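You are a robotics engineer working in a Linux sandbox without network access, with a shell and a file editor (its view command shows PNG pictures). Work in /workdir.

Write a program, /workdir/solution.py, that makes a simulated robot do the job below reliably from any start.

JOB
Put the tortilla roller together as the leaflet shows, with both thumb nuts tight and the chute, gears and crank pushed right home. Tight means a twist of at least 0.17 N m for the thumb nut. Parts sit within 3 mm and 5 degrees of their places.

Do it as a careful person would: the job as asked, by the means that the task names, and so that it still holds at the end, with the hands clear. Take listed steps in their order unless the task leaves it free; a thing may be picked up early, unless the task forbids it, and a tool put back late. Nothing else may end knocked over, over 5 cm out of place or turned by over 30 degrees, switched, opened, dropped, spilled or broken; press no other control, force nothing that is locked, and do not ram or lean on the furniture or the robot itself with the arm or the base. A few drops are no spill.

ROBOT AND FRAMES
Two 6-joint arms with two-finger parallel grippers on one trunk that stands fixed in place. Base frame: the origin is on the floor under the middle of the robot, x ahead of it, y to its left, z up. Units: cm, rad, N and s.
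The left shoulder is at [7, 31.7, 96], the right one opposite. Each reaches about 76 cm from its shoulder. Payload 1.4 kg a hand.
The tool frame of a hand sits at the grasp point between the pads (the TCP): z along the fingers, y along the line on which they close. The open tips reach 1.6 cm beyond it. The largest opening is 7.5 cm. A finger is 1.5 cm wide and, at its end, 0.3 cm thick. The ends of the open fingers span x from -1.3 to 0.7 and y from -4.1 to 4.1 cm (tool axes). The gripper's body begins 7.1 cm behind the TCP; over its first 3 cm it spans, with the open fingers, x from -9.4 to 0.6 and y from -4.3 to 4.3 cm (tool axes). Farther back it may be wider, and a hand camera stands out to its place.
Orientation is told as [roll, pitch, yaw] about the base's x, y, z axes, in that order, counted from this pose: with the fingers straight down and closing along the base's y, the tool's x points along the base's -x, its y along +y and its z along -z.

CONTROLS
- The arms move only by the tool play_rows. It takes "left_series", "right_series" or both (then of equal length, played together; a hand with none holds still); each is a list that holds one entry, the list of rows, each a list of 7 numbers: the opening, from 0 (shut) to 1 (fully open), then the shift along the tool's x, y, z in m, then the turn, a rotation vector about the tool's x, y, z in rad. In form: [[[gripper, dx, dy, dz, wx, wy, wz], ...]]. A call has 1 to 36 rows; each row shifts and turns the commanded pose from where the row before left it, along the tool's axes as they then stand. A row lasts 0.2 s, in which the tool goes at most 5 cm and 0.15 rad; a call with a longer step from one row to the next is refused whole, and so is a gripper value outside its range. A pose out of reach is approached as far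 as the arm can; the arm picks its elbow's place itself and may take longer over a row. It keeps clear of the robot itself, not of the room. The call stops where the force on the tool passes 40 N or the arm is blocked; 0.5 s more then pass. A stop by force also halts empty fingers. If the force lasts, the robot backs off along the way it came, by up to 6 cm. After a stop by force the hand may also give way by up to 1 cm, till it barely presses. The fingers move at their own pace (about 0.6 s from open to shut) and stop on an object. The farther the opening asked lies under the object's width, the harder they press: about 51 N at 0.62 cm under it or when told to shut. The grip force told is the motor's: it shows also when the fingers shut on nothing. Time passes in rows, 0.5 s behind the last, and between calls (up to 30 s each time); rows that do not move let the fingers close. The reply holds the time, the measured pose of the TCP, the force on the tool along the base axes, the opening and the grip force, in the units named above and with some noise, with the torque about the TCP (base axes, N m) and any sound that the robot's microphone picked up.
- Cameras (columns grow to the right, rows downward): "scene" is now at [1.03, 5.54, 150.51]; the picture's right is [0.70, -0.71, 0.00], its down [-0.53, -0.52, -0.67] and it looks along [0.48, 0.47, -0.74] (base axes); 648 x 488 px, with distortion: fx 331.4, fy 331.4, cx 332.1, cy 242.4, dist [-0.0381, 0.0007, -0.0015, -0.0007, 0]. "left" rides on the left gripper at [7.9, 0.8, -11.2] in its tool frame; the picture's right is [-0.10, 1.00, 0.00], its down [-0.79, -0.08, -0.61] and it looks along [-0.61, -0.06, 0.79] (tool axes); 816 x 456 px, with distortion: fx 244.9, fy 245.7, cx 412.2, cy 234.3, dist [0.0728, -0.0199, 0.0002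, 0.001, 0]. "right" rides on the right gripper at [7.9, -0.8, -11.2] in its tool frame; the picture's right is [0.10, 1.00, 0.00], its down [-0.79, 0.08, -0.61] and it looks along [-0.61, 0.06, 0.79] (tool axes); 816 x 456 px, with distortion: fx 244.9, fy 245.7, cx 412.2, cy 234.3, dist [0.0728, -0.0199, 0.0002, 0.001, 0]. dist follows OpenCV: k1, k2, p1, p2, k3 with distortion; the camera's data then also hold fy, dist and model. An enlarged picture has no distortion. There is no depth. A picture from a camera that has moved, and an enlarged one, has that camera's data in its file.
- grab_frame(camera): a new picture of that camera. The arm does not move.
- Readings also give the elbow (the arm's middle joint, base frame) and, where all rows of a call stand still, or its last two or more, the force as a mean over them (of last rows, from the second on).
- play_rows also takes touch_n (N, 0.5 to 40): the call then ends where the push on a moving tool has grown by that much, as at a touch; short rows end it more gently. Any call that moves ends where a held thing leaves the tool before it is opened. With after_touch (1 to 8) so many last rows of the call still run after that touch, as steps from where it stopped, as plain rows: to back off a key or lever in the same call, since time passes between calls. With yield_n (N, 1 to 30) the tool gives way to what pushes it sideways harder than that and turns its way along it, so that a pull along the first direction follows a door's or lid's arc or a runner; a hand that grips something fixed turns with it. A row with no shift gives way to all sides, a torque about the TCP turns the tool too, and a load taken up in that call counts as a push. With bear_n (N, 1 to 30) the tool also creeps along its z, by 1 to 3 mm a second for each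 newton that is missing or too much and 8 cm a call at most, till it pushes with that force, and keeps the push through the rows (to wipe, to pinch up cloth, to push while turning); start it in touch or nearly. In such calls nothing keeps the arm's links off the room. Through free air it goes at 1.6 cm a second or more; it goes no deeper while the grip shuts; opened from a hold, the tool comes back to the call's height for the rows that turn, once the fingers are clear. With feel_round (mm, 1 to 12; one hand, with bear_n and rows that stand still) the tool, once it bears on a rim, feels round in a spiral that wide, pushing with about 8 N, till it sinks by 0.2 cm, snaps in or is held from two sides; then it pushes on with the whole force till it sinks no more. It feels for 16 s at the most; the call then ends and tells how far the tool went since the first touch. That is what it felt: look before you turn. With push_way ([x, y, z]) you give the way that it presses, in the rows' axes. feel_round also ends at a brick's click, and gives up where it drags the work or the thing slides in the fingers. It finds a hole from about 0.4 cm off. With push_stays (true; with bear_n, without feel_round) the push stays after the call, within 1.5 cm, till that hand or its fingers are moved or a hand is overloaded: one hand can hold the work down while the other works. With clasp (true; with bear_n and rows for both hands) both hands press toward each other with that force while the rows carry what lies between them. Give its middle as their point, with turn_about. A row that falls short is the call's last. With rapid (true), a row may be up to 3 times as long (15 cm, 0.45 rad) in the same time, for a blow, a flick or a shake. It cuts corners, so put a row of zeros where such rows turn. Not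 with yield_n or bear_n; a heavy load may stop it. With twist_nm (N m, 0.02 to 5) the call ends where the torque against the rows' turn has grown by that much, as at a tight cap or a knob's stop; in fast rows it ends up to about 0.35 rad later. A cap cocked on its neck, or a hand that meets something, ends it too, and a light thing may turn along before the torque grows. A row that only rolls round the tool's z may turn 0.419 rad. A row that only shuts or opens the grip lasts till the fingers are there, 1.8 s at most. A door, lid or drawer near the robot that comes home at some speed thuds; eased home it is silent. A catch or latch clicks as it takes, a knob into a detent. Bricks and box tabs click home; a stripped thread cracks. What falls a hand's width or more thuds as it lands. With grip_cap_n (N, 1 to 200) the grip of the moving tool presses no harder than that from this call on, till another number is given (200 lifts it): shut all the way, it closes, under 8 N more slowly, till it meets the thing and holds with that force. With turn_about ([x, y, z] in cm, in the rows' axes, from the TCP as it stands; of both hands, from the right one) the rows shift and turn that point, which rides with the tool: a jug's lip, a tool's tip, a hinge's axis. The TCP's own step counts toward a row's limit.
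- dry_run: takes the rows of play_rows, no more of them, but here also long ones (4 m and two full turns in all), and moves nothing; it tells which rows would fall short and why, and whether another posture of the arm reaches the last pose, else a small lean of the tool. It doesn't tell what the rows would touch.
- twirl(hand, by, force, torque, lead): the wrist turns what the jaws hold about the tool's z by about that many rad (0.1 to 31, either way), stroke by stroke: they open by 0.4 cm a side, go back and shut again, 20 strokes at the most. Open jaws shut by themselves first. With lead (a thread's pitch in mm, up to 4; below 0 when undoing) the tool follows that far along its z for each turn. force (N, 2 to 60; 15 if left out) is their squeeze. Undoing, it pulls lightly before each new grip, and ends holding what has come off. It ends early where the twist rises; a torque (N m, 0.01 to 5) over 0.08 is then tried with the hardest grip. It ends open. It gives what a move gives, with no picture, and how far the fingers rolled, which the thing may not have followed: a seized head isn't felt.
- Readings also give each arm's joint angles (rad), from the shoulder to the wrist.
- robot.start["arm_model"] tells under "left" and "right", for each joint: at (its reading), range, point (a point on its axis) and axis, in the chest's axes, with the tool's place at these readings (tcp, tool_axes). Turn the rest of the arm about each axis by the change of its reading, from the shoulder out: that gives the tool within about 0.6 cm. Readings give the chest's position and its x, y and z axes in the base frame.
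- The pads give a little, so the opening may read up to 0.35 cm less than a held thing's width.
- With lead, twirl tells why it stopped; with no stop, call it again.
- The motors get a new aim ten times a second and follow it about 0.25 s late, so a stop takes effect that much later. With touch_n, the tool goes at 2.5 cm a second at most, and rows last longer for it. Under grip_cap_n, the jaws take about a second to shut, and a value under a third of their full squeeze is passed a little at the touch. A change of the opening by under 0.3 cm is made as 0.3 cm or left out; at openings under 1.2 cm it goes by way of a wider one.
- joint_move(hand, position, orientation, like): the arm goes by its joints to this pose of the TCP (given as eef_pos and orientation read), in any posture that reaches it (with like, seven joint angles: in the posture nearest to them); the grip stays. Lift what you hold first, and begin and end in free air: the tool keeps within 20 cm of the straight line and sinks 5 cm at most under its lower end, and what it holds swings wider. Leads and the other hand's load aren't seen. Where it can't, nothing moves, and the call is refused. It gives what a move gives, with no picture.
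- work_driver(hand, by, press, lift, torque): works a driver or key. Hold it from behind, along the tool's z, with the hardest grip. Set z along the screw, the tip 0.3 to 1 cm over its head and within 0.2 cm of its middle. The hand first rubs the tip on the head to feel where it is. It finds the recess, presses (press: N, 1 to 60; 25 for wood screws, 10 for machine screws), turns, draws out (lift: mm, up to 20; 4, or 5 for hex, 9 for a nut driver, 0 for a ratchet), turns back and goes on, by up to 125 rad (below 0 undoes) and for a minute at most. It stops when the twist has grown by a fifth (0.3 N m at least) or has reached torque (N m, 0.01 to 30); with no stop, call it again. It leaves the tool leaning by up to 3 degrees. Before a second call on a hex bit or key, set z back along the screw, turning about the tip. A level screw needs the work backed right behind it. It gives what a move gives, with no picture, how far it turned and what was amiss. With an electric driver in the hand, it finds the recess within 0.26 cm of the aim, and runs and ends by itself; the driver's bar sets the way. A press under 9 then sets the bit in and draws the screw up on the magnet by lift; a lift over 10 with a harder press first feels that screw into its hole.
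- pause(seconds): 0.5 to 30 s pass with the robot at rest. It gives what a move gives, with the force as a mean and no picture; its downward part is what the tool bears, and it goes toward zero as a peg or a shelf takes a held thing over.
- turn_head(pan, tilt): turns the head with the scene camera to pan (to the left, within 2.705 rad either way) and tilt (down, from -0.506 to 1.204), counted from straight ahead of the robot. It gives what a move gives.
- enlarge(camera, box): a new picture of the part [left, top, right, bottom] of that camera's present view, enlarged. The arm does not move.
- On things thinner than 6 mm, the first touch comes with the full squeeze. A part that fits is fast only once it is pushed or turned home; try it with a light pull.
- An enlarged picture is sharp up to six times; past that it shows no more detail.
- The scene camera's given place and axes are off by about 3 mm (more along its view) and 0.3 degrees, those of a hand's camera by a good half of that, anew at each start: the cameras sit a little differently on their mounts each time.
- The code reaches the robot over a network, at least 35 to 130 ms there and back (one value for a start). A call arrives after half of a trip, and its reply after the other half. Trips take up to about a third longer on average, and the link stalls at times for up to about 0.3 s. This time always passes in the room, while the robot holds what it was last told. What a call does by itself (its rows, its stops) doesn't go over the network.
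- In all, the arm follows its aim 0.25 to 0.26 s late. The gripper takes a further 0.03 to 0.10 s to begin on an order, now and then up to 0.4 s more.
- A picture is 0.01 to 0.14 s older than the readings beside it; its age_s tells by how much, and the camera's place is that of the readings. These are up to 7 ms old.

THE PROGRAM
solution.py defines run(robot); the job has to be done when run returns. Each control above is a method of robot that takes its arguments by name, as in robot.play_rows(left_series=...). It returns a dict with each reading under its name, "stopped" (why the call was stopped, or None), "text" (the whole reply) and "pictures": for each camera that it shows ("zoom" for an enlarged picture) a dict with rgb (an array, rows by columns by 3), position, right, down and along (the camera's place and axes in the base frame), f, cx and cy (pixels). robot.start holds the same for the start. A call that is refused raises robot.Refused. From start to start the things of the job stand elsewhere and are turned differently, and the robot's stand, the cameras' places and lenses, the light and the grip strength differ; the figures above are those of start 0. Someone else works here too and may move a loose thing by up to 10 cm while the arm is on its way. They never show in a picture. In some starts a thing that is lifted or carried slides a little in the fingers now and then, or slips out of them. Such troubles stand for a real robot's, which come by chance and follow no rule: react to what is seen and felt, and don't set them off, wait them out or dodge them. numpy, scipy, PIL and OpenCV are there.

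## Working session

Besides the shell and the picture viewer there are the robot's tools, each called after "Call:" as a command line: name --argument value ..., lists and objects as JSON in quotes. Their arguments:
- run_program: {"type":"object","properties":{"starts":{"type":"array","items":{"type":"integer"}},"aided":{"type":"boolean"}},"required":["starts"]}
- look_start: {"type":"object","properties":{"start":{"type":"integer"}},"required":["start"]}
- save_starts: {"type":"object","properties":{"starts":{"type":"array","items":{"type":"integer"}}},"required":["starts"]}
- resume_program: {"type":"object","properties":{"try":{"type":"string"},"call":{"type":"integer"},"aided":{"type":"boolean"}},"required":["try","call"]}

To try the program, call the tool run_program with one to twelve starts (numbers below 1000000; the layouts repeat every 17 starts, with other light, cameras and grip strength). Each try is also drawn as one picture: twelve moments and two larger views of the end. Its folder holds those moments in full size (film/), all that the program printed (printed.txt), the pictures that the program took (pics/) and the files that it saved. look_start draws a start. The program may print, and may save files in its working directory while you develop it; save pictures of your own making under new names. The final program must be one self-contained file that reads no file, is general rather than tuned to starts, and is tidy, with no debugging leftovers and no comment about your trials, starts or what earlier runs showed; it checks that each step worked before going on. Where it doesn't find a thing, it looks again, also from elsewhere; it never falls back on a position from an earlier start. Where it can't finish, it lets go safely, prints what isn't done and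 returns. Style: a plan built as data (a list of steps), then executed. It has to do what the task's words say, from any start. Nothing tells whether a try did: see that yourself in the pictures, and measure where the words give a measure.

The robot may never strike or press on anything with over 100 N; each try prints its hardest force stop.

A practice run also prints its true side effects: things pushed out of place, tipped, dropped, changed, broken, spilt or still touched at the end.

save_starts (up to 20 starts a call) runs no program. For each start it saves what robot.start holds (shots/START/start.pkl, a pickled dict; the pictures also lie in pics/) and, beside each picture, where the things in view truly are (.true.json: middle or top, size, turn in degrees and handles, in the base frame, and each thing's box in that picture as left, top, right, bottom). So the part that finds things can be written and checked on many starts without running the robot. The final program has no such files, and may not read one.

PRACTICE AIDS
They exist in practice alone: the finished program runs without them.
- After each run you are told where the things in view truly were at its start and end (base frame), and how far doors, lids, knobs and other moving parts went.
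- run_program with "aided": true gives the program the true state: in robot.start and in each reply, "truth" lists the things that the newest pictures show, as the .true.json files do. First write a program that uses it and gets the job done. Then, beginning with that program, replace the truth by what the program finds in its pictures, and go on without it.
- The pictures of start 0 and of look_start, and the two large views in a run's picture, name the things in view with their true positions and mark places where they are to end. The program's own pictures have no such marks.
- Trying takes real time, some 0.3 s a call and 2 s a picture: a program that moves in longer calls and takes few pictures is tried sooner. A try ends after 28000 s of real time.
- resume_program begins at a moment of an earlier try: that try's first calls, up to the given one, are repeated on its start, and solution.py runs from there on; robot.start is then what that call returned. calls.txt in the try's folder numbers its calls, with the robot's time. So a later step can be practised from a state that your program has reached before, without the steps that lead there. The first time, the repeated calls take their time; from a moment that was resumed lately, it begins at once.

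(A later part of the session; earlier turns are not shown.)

```bash
cd /workdir; sed -n 140,160p src/c_models.py; sed -n 185,457p src/k_steps.py
```

```text
    ways += grips((0.45, 0, 0), Y, -Z, 4.0, (0.6, 0.3), range(-30, 91, 10), 0.8)
    alike = [M @ flip for M in spins(X, 4) for flip in spins(Z, 2)]
    return Kind('gear', 'gold', shape, [rod(2.0, -0.8, 0.8, at=ALONG_X)], all_round(ways, spins(X, 48)[:12]),
                [UPRIGHT, turn(Y, np.pi / 2)], alike, X)


def crank():
    end = (0, -6.6)
    shape = Shape(prism(circle(1.09), 0, 2.2, [rectangle(-0.455, 0.455, -0.455, 0.455)], at=ALONG_X),
                  block((0.2, -0.69, -5.75), (1.2, 0.69, -0.85)), lathe([(1.07, 0.2), (1.07, 1.2)], 32, end, at=ALONG_X),
                  lathe([(0.9, 1.2), (1.09, 1.8), (1.09, 6.0), (0.78, 6.6)], 32, end, at=ALONG_X, paint='brass'), paint='green')
    solids = [rod(1.1, 0, 2.2, at=ALONG_X), box((0.2, -0.7, -6.6), (1.2, 0.7, 0)), rod(1.1, 0.2, 6.6, end, ALONG_X)]
    ways = grips((0.7, 0, -2.4), X, Y, 1.0, (0.8,), FULL_TURN) + grips((0.7, 0, -3.4), X, Y, 1.0, (0.8,), FULL_TURN, 0.2)
    ways += grips((2.0, 0, 0), Z, Y, 2.15, (0.6,), FULL_TURN, 1) + grips((2.25, 0, 0), Z, Y, 2.15, (0.6,), FULL_TURN, 1.2)
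    ways += [way for x, cost in ((3.2, 3), (1.8, 4), (0.7, 4)) for way in grips((x, *end), Z, Y, 2.15, (0.7,), FULL_TURN, cost)]
    return Kind('crank', 'green', shape, solids, ways, [turn(X, np.pi / 2), turn(X, -np.pi / 2), turn(Y, -np.pi / 2)])


def hopper():
    plate = mirrored([(4.3, 2.5), (4.3, 0), (4.92, 0), (4.92, 1.2), (5.88, 1.2), (5.88, 0), (6.4, 0), (6.4, 3), (3.04, 3), (5.35, 7.8)])
    wall = np.array([(2.48, 2.5), (2.8, 2.5), (5.35, 7.8), (5.03, 7.8)])
    arm.home_in(stages[best, 1])
    return arm, best


def turn_roller(room, slot, start, by):
    """Pinches the square at the roller's right end and turns it on by this angle, or back by the rest of a quarter turn."""
    pinches = [way[0] for way in all_round(grips((10.3, 0, 0), Y, -Z, 0.85, (0.45,), range(-60, 61, 15)), spins(X, 4))]
    tools = np.array([[home_of(room, slot) @ turn(X, start + share * angle) @ grip for share in (0, 0, 0, *eased(8), 1)]
                      for grip in pinches for angle in (by, by - np.pi / 2)])
    tools[:, [0, 1, -1]] = tools[:, [0, 1, -1]] @ np.array([shift(z=z) for z in (-3, -1.2, -3)])
    arm, best = reach_for(room, room.part_in(slot), tools, 2.2)
    arm.home_in(tools[best, 2])
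    arm.grip(0)
    arm.play(tools[best, 3:-1])
    arm.grip(2.2)
    arm.glide(tools[best, -1], 0.6)


def square_for(room, slot, misses):
    """How far the square that takes this slot's part is turned. For the crank, it is first stood on a corner."""
    angle = read_square(room, slot, misses)
    for _ in range(2 * (slot.kind is CRANK)):
        if abs(wrap(angle - CORNER_UP, np.pi / 2)) > 18 * DEG:
            turn_roller(room, slot.shaft, angle, (CORNER_UP - angle) % (np.pi / 2))
            angle = read_square(room, slot, misses)
    return angle


def read_hole(room, part):
    """Looks at the gear's face and finds how its square hole is turned."""
    for steep in (0.75, 0.55, 0.9):
        arm = look_from(room, part.centre, lambda ways: 5 * np.abs(np.abs(ways @ part.pose[:3, 0]) - steep))
        view = refit(room, arm, part)
        poses, scores = part.pose @ np.array(spins(X, 28)[:7]), []
        for pose in poses:
            outline = Outline(GEAR.shape, pose, view, 4000)
            hole = np.linalg.norm(outline.points[:, 1:], axis=1) < 0.8
            scores.append(outline.support()[hole].sum() / (hole.sum() + 3))
        if max(scores) > max(0.35, 1.15 * sorted(scores)[-2]):
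            part.pose = poses[np.argmax(scores)]
            return
    raise Trouble('the hole of the gear is not made out')


def choose_part(room, slot):
    """The loose part of the slot's kind that is easiest to take."""
    def price(part):
        grip = min(pick_costs(room, arm, part, part.pose).min() for arm in room.hands)
        return min(grip, 20) + 0.05 * norm(part.centre - home_of(room, slot)[:3, 3])

    parts = [part for part in room.parts if part.kind is slot.kind and part.slot is None and part.pose is not None]
    if not parts:
        room.wanted[slot.kind] += 1
        raise Trouble(f'no {slot.kind.name} is to be seen')
    room.wanted[slot.kind] = 0
    return min(parts, key=price)


def take(room, planner):
    """Lifts the planner's part and returns the carry; or drags it to where it is easier to take, and returns None."""
    hold = hover(room, planner)
    pinch(room, planner.part, hold)
    if hold.drag is None:
        lift(room.carry)
    else:
        drag(room.carry, hold.drag)
        survey(room)
    return room.carry


CHUTE_WAY = [box((-7.1, -14.5, 0), (7.1, -9.5, 9)), box((-7.1, -23, 2.4), (7.1, -9.5, 9))]
TURNING_PLACES = [[box((x - 8.2, -24.6, 0), (x + 8.2, -9.5, 9))] for x in (0, 2, -2, 4, -4)]


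def parts_in(room, solids):
    loose = [part for part in room.parts if len(part.kind.grips) and part.kind is not CHUTE and part.pose is not None]
    return [part for part in loose if Obstacles(solids).distance(moved(part.pose, part.kind.skin), 1.0).min() < 0]


def set_aside(room, solids):
    """Takes the parts that lie in these solids elsewhere."""
    for _ in range(8):
        for part in parts_in(room, solids)[:1]:
            planner = Planner(room, part, keep_free=solids)
            if take(room, planner) and not put_down(room.carry, planner.entry(room.carry, rest_first=True)):
                survey(room)
    if parts_in(room, solids):
        raise Trouble('something still lies in the way')


def clear_the_way(room):
    """Makes room for the chute to pass, and to be set down on its way if it has to be turned round."""
    way = placed(CHUTE_WAY, room.frame)
    set_aside(room, way)
    hold = Planner(room, choose_part(room, BASE), chute_entries(home_of(room, BASE))).hold(room.hands)
    if hold is None or hold.cost > 3 * DETOUR:
        set_aside(room, way + min((placed(place, room.frame) for place in TURNING_PLACES), key=lambda place: len(parts_in(room, place))))


def stays_in(carry, slot, poses):
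    """Seats the part, or else draws it back. Tells whether it stays at the slot: seated, fallen out of the hand, or caught."""
    with contextlib.suppress(Trouble):
        if slot.seat(carry, poses, -carry.room.frame[:3, :3] @ slot.out):
            return True
    return carry.arm.opening < 0.1 or not carry.draw_back(poses)


def put_in(room, slot):
    """Fetches a part and seats it in the slot, setting it down on the way where it needs another grip."""
    part, misses = choose_part(room, slot), 0
    for _ in range(10):
        if room.carry is None:
            goal = home_of(room, slot) @ turn(X, square_for(room, slot, misses) if slot.shaft else 0)
            if part.kind is GEAR:
                read_hole(room, part)
            planner, misses_here = Planner(room, part, slot.entries(goal)), 0
            if not take(room, planner):
                part = choose_part(room, slot)
                continue
        carry = room.carry
        entry = planner.entry(carry, rest_first=misses_here == 2)
        if entry.rest is not None:
            if not put_down(carry, entry):
                survey(room)
                part = choose_part(room, slot)
            continue
        carry.bring(entry.poses[0])
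        if not carry.align(entry.poses[0], 0.25):
            continue
        if stays_in(carry, slot, entry.poses):
            if carry.let_go():
                part.slot = slot.name
                gauge(room, slot)
                return
            carry.take_again()
            carry.draw_back(entry.poses)
            carry.inspect()
        misses, misses_here = misses + 1, misses_here + 1
    raise Trouble(f'the {part.kind.name} does not go in')


def reach_to_push(room, part, tools, opening, way, far):
    """Takes the fingertips just short of the part with the best of these tool poses. Returns the arm and that pose."""
    arm, best = reach_for(room, part, np.stack([shift(*way * share) @ tools for share in (-2, -0.7, far / 2, far)], 1), opening)
    return arm, tools[best]


def push_chute(room, part, way, far, firmness):
    """Pushes on the chute's slope with the shut fingertips, which slip on a little once it is home."""
    azimuths = heading(room.frame) + np.arange(60, 121, 15) * DEG
    spot, leans = moved(part.pose, (0, -5.8, 0.85)), np.arange(35, 66, 5) * DEG
    tools = np.concatenate([tools_at(spot, azimuths, leans, [roll * DEG], np.array([FINGER_EDGE, 0.27 * np.sign(roll), FINGER_END]))
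                            for roll in range(-90, 91, 30)])
    arm, tool = reach_to_push(room, part, tools, 0, way, far + 1.3)
    arm.glide(shift(*way * 0.5) @ tool, 0.4)
    arm.glide(shift(*way * (far + 1.3) - Z * (0.15 + 0.04 * far)) @ tool, 0.4, touch_n=15 + 8 * firmness)
    arm.glide(shift(z=0.5) @ arm.pose @ shift(z=-3), 0.6)


def push_hub(room, part, way, far, firmness):
    """Pushes a gear or the crank along its shaft with a fingertip on either side of the hole. The push is built up
    in steps, each of which leads the fingertips back to the middle."""
    face = part.pose[:3, 3] - way * (0.8 if part.kind is GEAR else 2.2)
    downs = [rotation(way * tilt * DEG) @ -Z for tilt in range(-70, 71, 5)]
    tools = np.array([rigid(np.array([way, np.cross(z, way), z]).T, face) @ turn(Y, lean * DEG) @ shift(-0.6, 0, -1.45)
                      for z in downs for lean in (15, 25, 35, 45)])
    arm, tool = reach_to_push(room, part, tools, 1.4, way, far)
    for _ in range(8):
        if arm.glide(shift(*way * (far + 1)) @ tool, 0.4) or -arm.force @ way > 14 + 5 * firmness:
            break
    arm.bear(way, 1, 4)
    arm.glide(shift(*-way * 2) @ arm.pose, 0.6)


def push_home(room, slot):
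    """The rollers have some end play, so a part that doesn't yield to a firmer push may stand out a little more."""
    part, way = room.part_in(slot), -room.frame[:3, :3] @ slot.out
    for firmness in range(3):
        far = max((home_of(room, slot) - part.pose)[:3, 3] @ way, 0)
        (push_chute if part.kind is CHUTE else push_hub)(room, part, way, far, firmness)
        part.pose = shift(*way * far) @ part.pose
        if gauge(room, slot) < 0.17 + 0.055 * firmness:
            return
    raise Trouble(f'the {part.kind.name} does not go home')


def keep_home(room, slot):
    if gauge(room, slot) > 0.13:
        push_home(room, slot)


NUT_OPENING, TIGHT = 3.4, 0.42


def best_stroke(room, nut):
    """The arm and the tool poses for the longest clockwise stroke round the nut's axis."""
    point, obstacles, offers = moved(nut.pose, (0, 0, 1.15)), room.obstacles(None, [nut]), []
    for arm, lean, roll in itertools.product(room.hands, np.arange(0, 56, 5) * DEG, (0, np.pi)):
        azimuths = np.arctan2(point[1] - 30 * arm.side, point[0] - 6) + np.arange(180, -180, -5) * DEG
        tools = tools_at(point, azimuths, [lean], [roll], np.array([-0.1, 0, 1.1]))
        angles = angles_for(arm.side, tools)
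        free = (arm.slack(angles) > 0.08) & (angles[:, 2] > STRETCHED)
        if free.any():
            free[free] = clearance(arm, angles[free], NUT_OPENING, obstacles) > 0.15
            run_ = max(np.split(np.arange(len(free)), np.flatnonzero(~free)), key=len)[1:]
            offers.append((len(run_) - 6 * lean, arm, tools[run_]))
    worth, arm, tools = max(offers, key=lambda offer: offer[0], default=(0, None, None))
    if worth < 4:
        raise Trouble('no hand can turn the nut')
    return arm, tools


def nut_height(room, arm, slot):
    nut, seat = room.part_in(slot), home_of(room, slot)
    doubt = leeway((0.05, 0.05, 0.2), (0.01, 0.01, 0.06))
    for _ in range(2):
        sight(room, arm)
        view = close_up(room, arm, nut.corners(1.0), [nut])
        fit = best_of(Fit(NUT.shape, nut.pose @ phase, [view], doubt) for phase in phases(NUT))
        if fit.match > 0.45:
            return np.clip(fit.pose[2, 3] - seat[2, 3], 0, 1)
        arm.glide(shift(z=2) @ arm.pose, 0.6)
    gauge(room, slot)
    raise Trouble('the nut is not made out on its stud')


def tighten(room, slot):
    """Runs the nut down stroke by stroke; where it resists, twists it on little by little and measures the torque."""
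    nut, seat = room.part_in(slot), home_of(room, slot)
    arm, tools = best_stroke(room, nut)
    first, sweep = shift(z=seat[2, 3] - nut.pose[2, 3]) @ tools[0], (len(tools) - 1) * 5 * DEG
    high, resists, tight, gripped = nut.pose[2, 3] - seat[2, 3], False, False, False

    def tool_at(angle, above=0.0):
        return turn(Z, -angle, seat[:3, 3]) @ shift(z=high + above) @ first

    def twist():
        return arm.told('wrist_torque')[2] + np.cross((arm.pose - seat)[:3, 3] / 100, arm.force)[2]

    def stroke(start, end, opening, pace, above=0.0, **options):
        angles = start + (end - start) * np.array([0, 0, *eased(int(abs(end - start) / pace) + 3)])
        return arm.play([tool_at(angle, above) for angle in angles], [opening] * len(angles), rapid=True, **options)

    arm.asked = NUT_OPENING
    go_to(room, arm, tool_at(0, 2.5))
    for count in range(int(12 * 2 * np.pi / sweep)):
        if count % 5 == 0 or not gripped:
            high = nut_height(room, arm, slot)
        arm.home_in(tool_at(0), 0.3)
        before = arm.pose
        if resists:
            arm.grip(0)
            for _ in range(min(int(sweep / 0.06), 9)):
                arm.play([turn(Z, -0.06, seat[:3, 3]) @ arm.pose])
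                if tight := twist() > TIGHT:
                    break
            resists = twist() > TIGHT / 2
        else:
            resists = stroke(0, sweep, 0, 0.16 if high < 0.12 else 0.28, twist_nm=0.7 * TIGHT) or twist() > 0.7 * TIGHT
        gripped = abs(arm.opening - 2.25) < 0.4
        resists, tight = resists and gripped, tight and gripped
        if tight:
            break
        turned = np.clip(wrap(-turn_of(arm.pose @ inverse(before))[2] - sweep / 2) + sweep / 2, 0, sweep)
        high = max(high - 0.1 * turned / (2 * np.pi), 0)
        nut.pose = shift(z=high) @ seat
        if not gripped:
            arm.glide(shift(z=2) @ arm.pose, 0.6)
        stroke(turned, 0, NUT_OPENING, 0.33, 0 if gripped else 2)
    arm.grip(NUT_OPENING)
    arm.glide(shift(z=2.5) @ arm.pose, 0.6)
    if gauge(room, slot) > 0.15 or not tight:
        raise Trouble('the nut is not tight')
```

```bash
cd /workdir; cat src/g_plan.py; sed -n 205,302p src/e_arm.py
```

```text
# ---------------------------------------------------------------- choosing an arm and a hold

HOVER, REACH_IN = 4.0, 1.2
DETOUR = 7
DOWNWARD = np.diag([-1.0, 1, -1])
RESTING_SPOTS = [(x, y) for x in range(-40, 41, 2) for y in range(-21, 8, 2)]
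OFF_THE_TABLE = [box((-60, -60, 0), (60, -24.6, 12)), box((47, -60, 0), (90, 60, 12))]


class Entry:
    """A way to put a part in or down: its poses from where it hovers to where it is let go, and its price.
    A way to put it down also tells the pose in which it comes to rest."""

    def __init__(self, poses, cost=0.0, rest=None):
        self.poses, self.cost, self.rest = np.array(poses), cost, rest


# An arm's grip on a part, told for the turn `same` that leaves the part as it is, and the side (tool axes) from which
# the hand comes. A hold that is too skewed to carry the part comes with the poses through which to drag it.
Hold = collections.namedtuple('Hold', 'cost arm same grip width side drag', defaults=[-Z, None])


def strain(arm, tools):
    """Joint angles for tool poses (moments last), and a price that rises near the joints' limits."""
    angles = angles_for(arm.side, tools)
    slack = arm.slack(angles).min(-1)
    return angles, np.where((slack > 0.05) & (tools[..., -1, 2, 2] < 0.1), 0.12 / np.maximum(slack, 0.05), np.inf)


def squeeze(gaps):
    return np.where(gaps > 0.04, 0.25 / (np.maximum(gaps, 0) + 0.12), np.inf)


def approach(tools, sides=-Z):
    stages = np.stack([tools, tools, tools, shift(z=1.5) @ tools], -3)
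    stages[..., :3, 3] += np.array([0, 1.5, HOVER, 0])[:, None] * (tools[..., :3, :3] @ sides[..., None])[..., None, :, 0]
    return stages


def pick_gaps(room, arm, part, pose, angles, widths, margin=0.35):
    """How closely the hand passes all things on these approaches to the part at this pose."""
    floor = box((-15, -15, -2), (15, 15, 0), shift(*pose[:2, 3], moved(pose, part.kind.skin)[:, 2].min()))
    obstacles = room.obstacles(None, [part], placed(part.kind.solids, pose) + [floor])
    return clearance(arm, angles[:, :3], widths[:, None] + REACH_IN, obstacles, margin=margin).min(1) if len(angles) else np.zeros(0)


def squirming(kind, tools, widths):
    """The price of pinching a roller's drum askew, from which it rolls out of the fingers."""
    return 30 * tools[..., 2, 1] ** 2 * (widths > 3) * (kind in ROLLERS)


def pick_costs(room, arm, part, pose, roughly=False):
    """The price of each of the kind's grips (columns) on the part at this pose, for each of its like turns (rows)."""
    kind = part.kind
    tools = (pose @ kind.alike)[:, None] @ kind.grips
    angles, costs = strain(arm, tools[:, :, None] if roughly else approach(tools))
    if not roughly:
        reached = np.isfinite(costs)
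        costs[reached] += squeeze(pick_gaps(room, arm, part, pose, angles[reached], np.broadcast_to(kind.widths, costs.shape)[reached]))
    return costs + kind.costs + squirming(kind, tools, kind.widths)


def entry_costs(room, arm, part, entry, turns, grips_, widths, roughly=False, grace=0.0):
    """The price of the entry for each grip (columns), with the part turned in each of these ways (rows)."""
    tools = np.moveaxis((entry.poses[:, None] @ turns)[:, :, None] @ grips_, 0, 2)
    leaving = tools[:, :, -1:] @ np.array([shift(z=z) for z in (0, -1.5, -3)])
    angles, costs = strain(arm, np.concatenate([tools, leaving], 2))
    openings = np.broadcast_to(widths[:, None] + part.kind.release * (np.arange(angles.shape[2]) >= len(entry.poses)), angles.shape[:3])
    if np.isfinite(costs).any() and not roughly:
        obstacles = room.obstacles(None, [part])
        for moments, weight in ((slice(-3, -2), 1), (slice(None), 0.5)):
            left = np.isfinite(costs)
            if left.any():
                costs[left] += weight * squeeze(clearance(arm, angles[left][:, moments], openings[left][:, moments], obstacles).min(1) + grace)
    return costs + entry.cost


class Planner:
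    """Finds the cheapest way to bring a part to one of its entries: at once, or by way of a free place on the table."""

    def __init__(self, room, part, entries=(), keep_free=()):
        self.room, self.part, self.kind, self.entries, self.keep_free = room, part, part.kind, entries, keep_free
        self.endings = {}

    def ending(self, arm):
        """What the cheapest entry costs with each grip."""
        if arm not in self.endings:
            kind, costs = self.kind, np.full(len(self.kind.grips), np.inf)
            for entry in self.entries:
                costs = np.minimum(costs, entry_costs(self.room, arm, self.part, entry, kind.alike, kind.grips, kind.widths).min(0))
            self.endings[arm] = costs
        return self.endings[arm]

    def onward(self, pose, roughly):
        """What it costs to bring the part in from this pose; failing that, to lift and turn it; failing that, to drag it on."""
        goals = np.array([entry.poses[-1] for entry in self.entries] or [pose])[:, None] @ self.kind.alike
        further = 2 * DETOUR + 2 * np.linalg.norm((goals - pose)[..., :3, :3], axis=(2, 3)).min()
        lifted = min((pick_costs(self.room, arm, self.part, pose, roughly) + np.minimum(self.ending(arm), further)).min()
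                     for arm in self.room.hands)
        return min(lifted, 5 * DETOUR + 0.5 * min(norm(pose[:2, 3] - (6, 30 * arm.side)) for arm in self.room.hands))

    def gaps(self, poses, flattened_to=np.inf, every=2):
        """How far the part stays from the table's edges and from all that stands on it, at these poses."""
        points = self.kind.skin[::every] @ np.swapaxes(poses[..., :3, :3], -1, -2) + poses[..., None, :3, 3]
        points[..., 2] = TABLE + np.clip(points[..., 2] - TABLE, 0.9, flattened_to)
        more = [*self.keep_free, *placed(OFF_THE_TABLE, self.room.frame)]
        return self.room.obstacles(None, [self.part], more).distance(points, 2.0).min(-1)

    def stances(self):
        """Ways to set the part down: as it is let go, as it then rests, and the price. Parts that can roll cost more,
        and a toppled bar is let go at a lean from which it falls upright."""
        kind, rests, toppled = self.kind, self.kind.rests, bool(self.part.pose[2, 2] < 0.7)
        level_ = {GEAR: [(rests[-1], 0)] + [(rests[0] @ spin, 4) for spin in spins(X, 28)[:6:2]],
                  CRANK: [(rest, 0) for rest in rests[:2]],
                  NUT: [(rests[0], 0)] + [(rests[-1], 3)] * toppled}.get(kind, [(rests[0], 0)])
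        leans = [(Y, 21), (Y, 26), (X, 55), (X, 70)] if kind is BAR and toppled else []
        return ([(rest, rest, price) for rest, price in level_]
                + [(kind.grounded(turn(axis, angle * DEG)), shift(y=-4 * axis[0]) @ rests[0], 0.05 * angle) for axis, angle in leans])

    def resting_places(self, stances):
        """Entries that set the part down somewhere free; it costs more to cover a thing."""
        places = np.array([self.room.frame @ shift(*spot) @ M for spot in RESTING_SPOTS for M in spins(Z, 12)])
        poses, rests, prices = zip(*((places @ pose, places @ rest, np.full(len(places), price)) for pose, rest, price in stances))
        poses, rests, prices = map(np.concatenate, (poses, rests, prices))
        some = np.random.default_rng(0).permutation(len(poses))[:12000]
        some = some[self.gaps(poses[some], every=len(self.kind.skin) // 25 + 1) > 0.7][:1200]
        poses, rests, prices = poses[some], rests[some], prices[some]
        gaps = np.minimum(np.minimum(self.gaps(poses), self.gaps(rests)), self.gaps(shift(z=4) @ poses))
        prices = prices + 2 / np.maximum(gaps, 0.1) - 1 + 3 * (self.gaps(poses, 0.9) < 0)
        return [Entry([shift(z=3) @ poses[k], poses[k]], prices[k], rests[k]) for k in np.flatnonzero(gaps > 0.7)[:700]]

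    def drags(self):
        """Entries that move the part a little way, barely lifted."""
        pose, lift, steps = self.part.pose, shift(z=0.4), np.arange(-12, 13, 2)
        drop = TABLE - moved(pose, self.kind.skin)[:, 2].min()
        ends = np.array([shift(x, y, drop) @ turn(Z, yaw * DEG, self.part.centre) @ pose for x in steps for y in steps for yaw in range(-30, 31, 15)])
        ends = ends[self.gaps(ends) > 0.7]
        ways = np.array([[lift @ between(pose, shift(z=max(-drop, 0)) @ end, share) for share in np.linspace(0, 1, 7)] + [end] for end in ends])
        ways = ways[self.gaps(ways[:, :-1]).min(1) > min(0.5, self.gaps(lift @ pose) - 0.1)] if len(ways) else ways
        return [Entry(way, 0.1 * norm(gap(pose, way[-1]) * [1, 1, 1, 10, 10, 10]), way[-1]) for way in ways]

    def best_detour(self, arm, entries, turns, grips_, widths, costs):
        """The cheapest of these entries for grips with these prices, counting what follows: (price, entry, turn, grip)."""
        rough = [(entry_costs(self.room, arm, self.part, entry, turns, grips_, widths, True) + costs).min() for entry in entries]
        rough = [price + self.onward(entry.rest, True) if np.isfinite(price) else price for price, entry in zip(rough, entries)]
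        best = (np.inf, None, None, None)
        for k in np.argsort(rough)[:400]:
            if rough[k] + 2.5 >= best[0]:
                break
            prices = entry_costs(self.room, arm, self.part, entries[k], turns, grips_, widths) + costs
            if np.isfinite(prices.min()) and (price := prices.min() + self.onward(entries[k].rest, False)) < best[0]:
                best = (price, entries[k], *np.unravel_index(prices.argmin(), prices.shape))
        return best

    def dislike(self, tools, near):
        """A price for tool poses that are turned otherwise than `near`, or are like holds that have failed."""
        prices = 0 if near is None else 8 * np.linalg.norm((tools - near)[..., :3, :3], axis=(-2, -1))
        return prices + sum(4 * np.exp(-np.linalg.norm((tools - poor) * [1.5, 1.5, 1.5, 0.3], axis=(-2, -1))) for poor in self.room.poor_holds)

    def skewed_grips(self, arm, near, margin):
        """Searches round the usual grips for pinches that fit where those don't: their tool poses, widths, sides and prices."""
        kind, chance, tip = self.kind, np.random.default_rng(0), 1.1
        seeds = ((self.part.pose @ kind.alike)[:, None] @ kind.grips).reshape(-1, 4, 4)
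        which, skews = chance.integers(len(seeds), size=30000), chance.normal(size=(30000, 4)) * (0.35, 0.35, 0.35, 0.6)
        for spread in (0.2, 0.15, 0.1, 0.1, 0.05, 0.05, 0.03, 0.02, 0.02, 0.01):
            usual, tools = seeds[which], seeds[which]
            tools[:, :3, :3] = Rotation.from_rotvec(skews[:, :3]).as_matrix() @ usual[:, :3, :3]
            tools[:, :3, 3] += tip * (usual - tools)[:, :3, 2]
            skew = np.arccos(np.clip((usual[:, :3, 1] * tools[:, :3, 1]).sum(1), 0.5, 1))
            widths = (kind.widths[which % len(kind.grips)] + tip * np.sin(skew)) / np.cos(skew)
            sides = np.outer(np.sin(skews[:, 3]), X) - np.outer(np.cos(skews[:, 3]), Z)
            angles, prices = strain(arm, approach(tools, sides))
            prices += skews[:, 3] ** 2 + 4 * skew ** 2 + 12 * (tools - usual)[:, 2, 1] ** 2 + squirming(kind, tools, widths) + self.dislike(tools, near)
            prices[(skew > 0.85) | (widths + REACH_IN > WIDEST)] = np.inf
            reached = np.isfinite(prices)
            gaps = pick_gaps(self.room, arm, self.part, self.part.pose, angles[reached], widths[reached], margin)
            prices[reached] += np.where(gaps > 0.04, 2 * squeeze(gaps), 100 - 20 * gaps)
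            order = np.argsort(prices)
            best = order[np.sort(np.unique(which[order], return_index=True)[1])][:40]
            skews = (skews[best, None] + chance.normal(size=(len(best), 60, 4)) * spread * (np.arange(60) > 0)[:, None]).reshape(-1, 4)
            which = np.repeat(which[best], 60)
        best = best[prices[best] < 100]
        return tools[best], widths[best], sides[best], prices[best]

    def hold(self, arms, near=None):
        """The cheapest hold on the lying part, or None; with `near`, one that is turned much like this tool pose."""
        kind, pose, picks, holds = self.kind, self.part.pose, {}, []
        if self.entries and not any(np.isfinite(self.ending(arm)).any() for arm in self.room.hands):
            raise Trouble(f'no hand can put the {kind.name} in its place')
        for arm in arms:
            picks[arm] = pick_costs(self.room, arm, self.part, pose) + self.dislike((pose @ kind.alike)[:, None] @ kind.grips, near)
            costs = picks[arm] + self.ending(arm)
            same, which = np.unravel_index(costs.argmin(), costs.shape)
            holds.append(Hold(costs.min(), arm, kind.alike[same], kind.grips[which], kind.widths[which]))
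        for arm, costs in picks.items():
            if costs.min() + DETOUR + 4 < min(hold.cost for hold in holds):
                some = np.argsort(costs, axis=None)[:min(np.isfinite(costs).sum(), 60)]
                same, which = np.unravel_index(some, costs.shape)
                price, _, _, k = self.best_detour(arm, self.resting_places(self.stances()), kind.alike,
                                                  kind.alike[same] @ kind.grips[which], kind.widths[which], costs.flat[some])
                if k is not None:
                    holds.append(Hold(price + DETOUR, arm, kind.alike[same[k]], kind.grips[which[k]], kind.widths[which[k]]))
        for margin in (0.35, 0, -0.3):
            for arm in arms if np.isinf(min(hold.cost for hold in holds)) else ():
                tools, widths, sides, costs = self.skewed_grips(arm, near, margin)
                if len(tools):
                    grips_ = inverse(pose) @ tools
                    price, entry, _, k = self.best_detour(arm, self.drags(), np.eye(4)[None], grips_, widths, costs)
                    holds.append(Hold(price + DETOUR, arm, np.eye(4), grips_[k], widths[k], sides[k], entry.poses) if entry else
                                 Hold(costs[0] + 20 * DETOUR, arm, np.eye(4), grips_[0], widths[0], sides[0]))
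        return min((hold for hold in holds if np.isfinite(hold.cost)), key=lambda hold: hold.cost, default=None)

    def entry(self, carry, rest_first=False):
        """The cheapest entry for the part as it truly lies in the hand; failing all, one that sets it down as it hangs."""
        grip, width, turns = inverse(carry.held)[None], np.array([carry.width]), self.kind.alike
        price, entry, same = np.inf, None, None
        if not rest_first:
            prices = np.array([entry_costs(self.room, carry.arm, self.part, one, turns, grip, width, grace=0.1)[:, 0] for one in self.entries])
            k, same = np.unravel_index(prices.argmin(), prices.shape)
            price, entry = prices.min(), self.entries[k]
        hanging = [(self.kind.grounded(rigid(carry.pose[:3, :3], np.zeros(3))), self.kind.rests[0], 0)]
        for stances, dear in ((self.stances(), DETOUR + 4), (hanging, np.inf)):
            if price >= dear:
                detour = self.best_detour(carry.arm, self.resting_places(stances), turns, grip, width, 0)
                if detour[0] + DETOUR < price:
                    price, entry, same = detour[:3]
        if np.isinf(price):
            raise Trouble(f'the {self.kind.name} can be brought nowhere with this grip')
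        return Entry(entry.poses @ turns[same], entry.cost, None if entry.rest is None else entry.rest @ turns[same])


def viewpoints(room, arm, target, distances, gap_wanted):
    """Joint angles from which the hand's camera sees the target just past the fingers, and where the camera then is."""
    bearing = np.arctan2(target[1] - 30 * arm.side, target[0] - 6)
    turns = np.array([(bearing + swing, -lean, roll) for swing in np.arange(-3, 4) * 0.4 for lean in np.arange(0, 1.5, 0.2)
                      for roll in np.arange(-4, 5) * 0.4])
    axes = Rotation.from_euler('ZYZ', turns).as_matrix() @ DOWNWARD
    tools = np.tile(np.eye(4), (len(distances), len(axes), 1, 1))
    tools[..., :3, :3] = axes
    for k, distance in enumerate(distances):
        tools[k, :, :3, 3] = target - axes @ (arm.mount[:3, 3] + distance * np.array([-0.33, 0, 0.944]))
    angles = angles_for(arm.side, tools.reshape(-1, 4, 4))
    angles = angles[arm.slack(angles) > 0.15]
    angles = angles[clearance(arm, angles, WIDEST, room.obstacles(arm), far=gap_wanted + 1) > gap_wanted] if len(angles) else angles
    return angles, (links(arm.side, angles)[-1] @ arm.mount)[:, :3, 3]
        self.at_rest = False
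        return self.link.call('play_rows', **{self.name + '_series': [rows]}, **options)['stopped']

    def play(self, poses, openings=None, **options):
        """Plays a row for each of these true poses, or more where the arm is stretched, leading each joint by as much
        as it trails. Returns why it stopped early, if it did."""
        openings = [self.asked] * len(poses) if openings is None else openings
        angles = angles_for(self.side, np.array([self.pose, *poses]))
        self.forget(np.abs(np.diff(angles, axis=0)).sum(0))
        targets, rows, first_ways = [self.reading], [], self.ways
        for pose, step in zip(poses, np.diff(angles, axis=0)):
            self.ways = np.sign(step) + (self.ways - np.sign(step)) * np.exp(-np.abs(step) / 0.005)
            if abs(step[0]) > 0.0008:
                self.lag = -self.BACKLASH * np.sign(step[0])
            aim = angles_for(self.side, self.reading_for(pose))
            targets.append(links(self.side, aim + self.TRAIL * (self.ways - first_ways))[-1])
        for start, end, opening, elbows in zip(targets, targets[1:], openings, zip(angles[:, 2], angles[1:, 2])):
            step = inverse(start) @ end
            count = int(max(norm(step[:3, 3]) / 4.9, norm(turn_of(step)) / 0.147) / (3 if options.get('rapid') else 1)) + 1
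            count = max(count, int(np.ptp(np.minimum(elbows, STRETCHED)) / 0.06) + 1)
            for k in range(count):
                part = inverse(between(start, end, k / count)) @ between(start, end, (k + 1) / count)
                rows.append([float(np.clip(opening / WIDEST, 0, 1)), *map(float, part[:3, 3] / 100), *map(float, turn_of(part))])
        for first in range(0, len(rows), 36):
            self.asked = rows[first:first + 36][-1][0] * WIDEST
            if stopped := self.send(rows[first:first + 36], **options):
                return stopped
        overshoot = angles_for(self.side, self.reading)[0] - aim[0]
        if overshoot * self.lag > 0:
            self.lag = np.clip(self.lag - overshoot / 2, -self.BACKLASH, self.BACKLASH)
        return None

    def line(self, start, end, pace):
        twist = gap(start, end)
        count = int(np.ceil(max(norm(twist[:3]) / pace, norm(twist[3:]) / min(pace / 15, 0.12), 0.1)))
        return [between(start, end, share) for share in eased(count + 2 * (count > 2))]

    def glide(self, target, pace=1.0, **options):
        """Goes straight to the target, by `pace` cm a row."""
        return self.play(self.line(self.pose, target, pace), **options)

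    def home_in(self, target, within=0.15, tries=2, **options):
        """Goes to the target and makes up for what the joints' friction holds back. Returns why it was stopped, if it was."""
        for _ in range(tries):
            miss = gap(self.pose, target)
            if norm(miss[:3]) < within and norm(miss[3:]) < within / 6:
                break
            if stopped := self.glide(target, **options):
                return stopped
        return None

    def follow(self, corners_, pace=3.5):
        """Goes through these joint angles."""
        fine = np.concatenate([np.linspace(a, b, 40) for a, b in zip(corners_, corners_[1:])])
        tools = links(self.side, fine)[-1]
        shifts = np.linalg.norm(np.diff(tools[:, :3, 3], axis=0), axis=1) / pace
        turns = np.linalg.norm(np.diff(tools[:, :3, :3], axis=0), axis=(1, 2)) / np.sqrt(2) / 0.13
        marks = np.append(0, np.cumsum(np.maximum(shifts, turns) + 1e-9))
        steps = eased(int(marks[-1]) + 3) * marks[-1]
        return self.play(links(self.side, np.stack([np.interp(steps, marks, column) for column in fine.T], 1))[-1])

    def bear(self, way, force, rows=6):
        """Creeps along the way till the tool pushes with this force."""
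        step = np.diff(angles_for(self.side, np.array([self.pose, shift(*way) @ self.pose])), axis=0)[0]
        self.forget(np.abs(step))
        self.ways, self.lag = np.tanh(step / 0.005), -self.BACKLASH * np.tanh(step[0] / 0.005)
        return self.send([[self.asked / WIDEST] + [0.0] * 6] * rows, bear_n=force, push_way=[float(v) for v in way @ self.pose[:3, :3]])

    def grip(self, opening):
        self.asked = float(np.clip(opening, 0, WIDEST))
        self.send([[self.asked / WIDEST] + [0.0] * 6] * 2)

    def come_to_rest(self):
        for _ in range(4):
            if not self.at_rest:
                before = self.reading
                self.grip(self.asked)
                self.at_rest = norm(gap(before, self.reading) * (1, 1, 1, 15, 15, 15)) < 0.1


class Head:
    """The scene camera, turned toward the work."""

    def __init__(self, link):
        self.link, self.correction, self.gains = link, np.eye(4), 1
        self.lens = View(link.robot.start['pictures']['scene'])

    def face(self, point):
        way = point - self.lens.pose[:3, 3]
        self.link.call('turn_head', pan=float(np.arctan2(way[1], way[0])), tilt=float(min(np.arctan2(-way[2], norm(way[:2])), 1.2)))
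        self.lens, self.correction = View(self.link.call('grab_frame', camera='scene')['pictures']['scene']), np.eye(4)

    def correct(self, motion):
        self.correction, self.lens.pose = motion @ self.correction, motion @ self.lens.pose

    def look(self, points, least=0.17):
        picture = self.link.call('enlarge', camera='scene', box=zoom_box(self.lens, points, least))['pictures']['zoom']
        return View(picture, self.correction @ camera_pose(picture), gains=self.gains)
```

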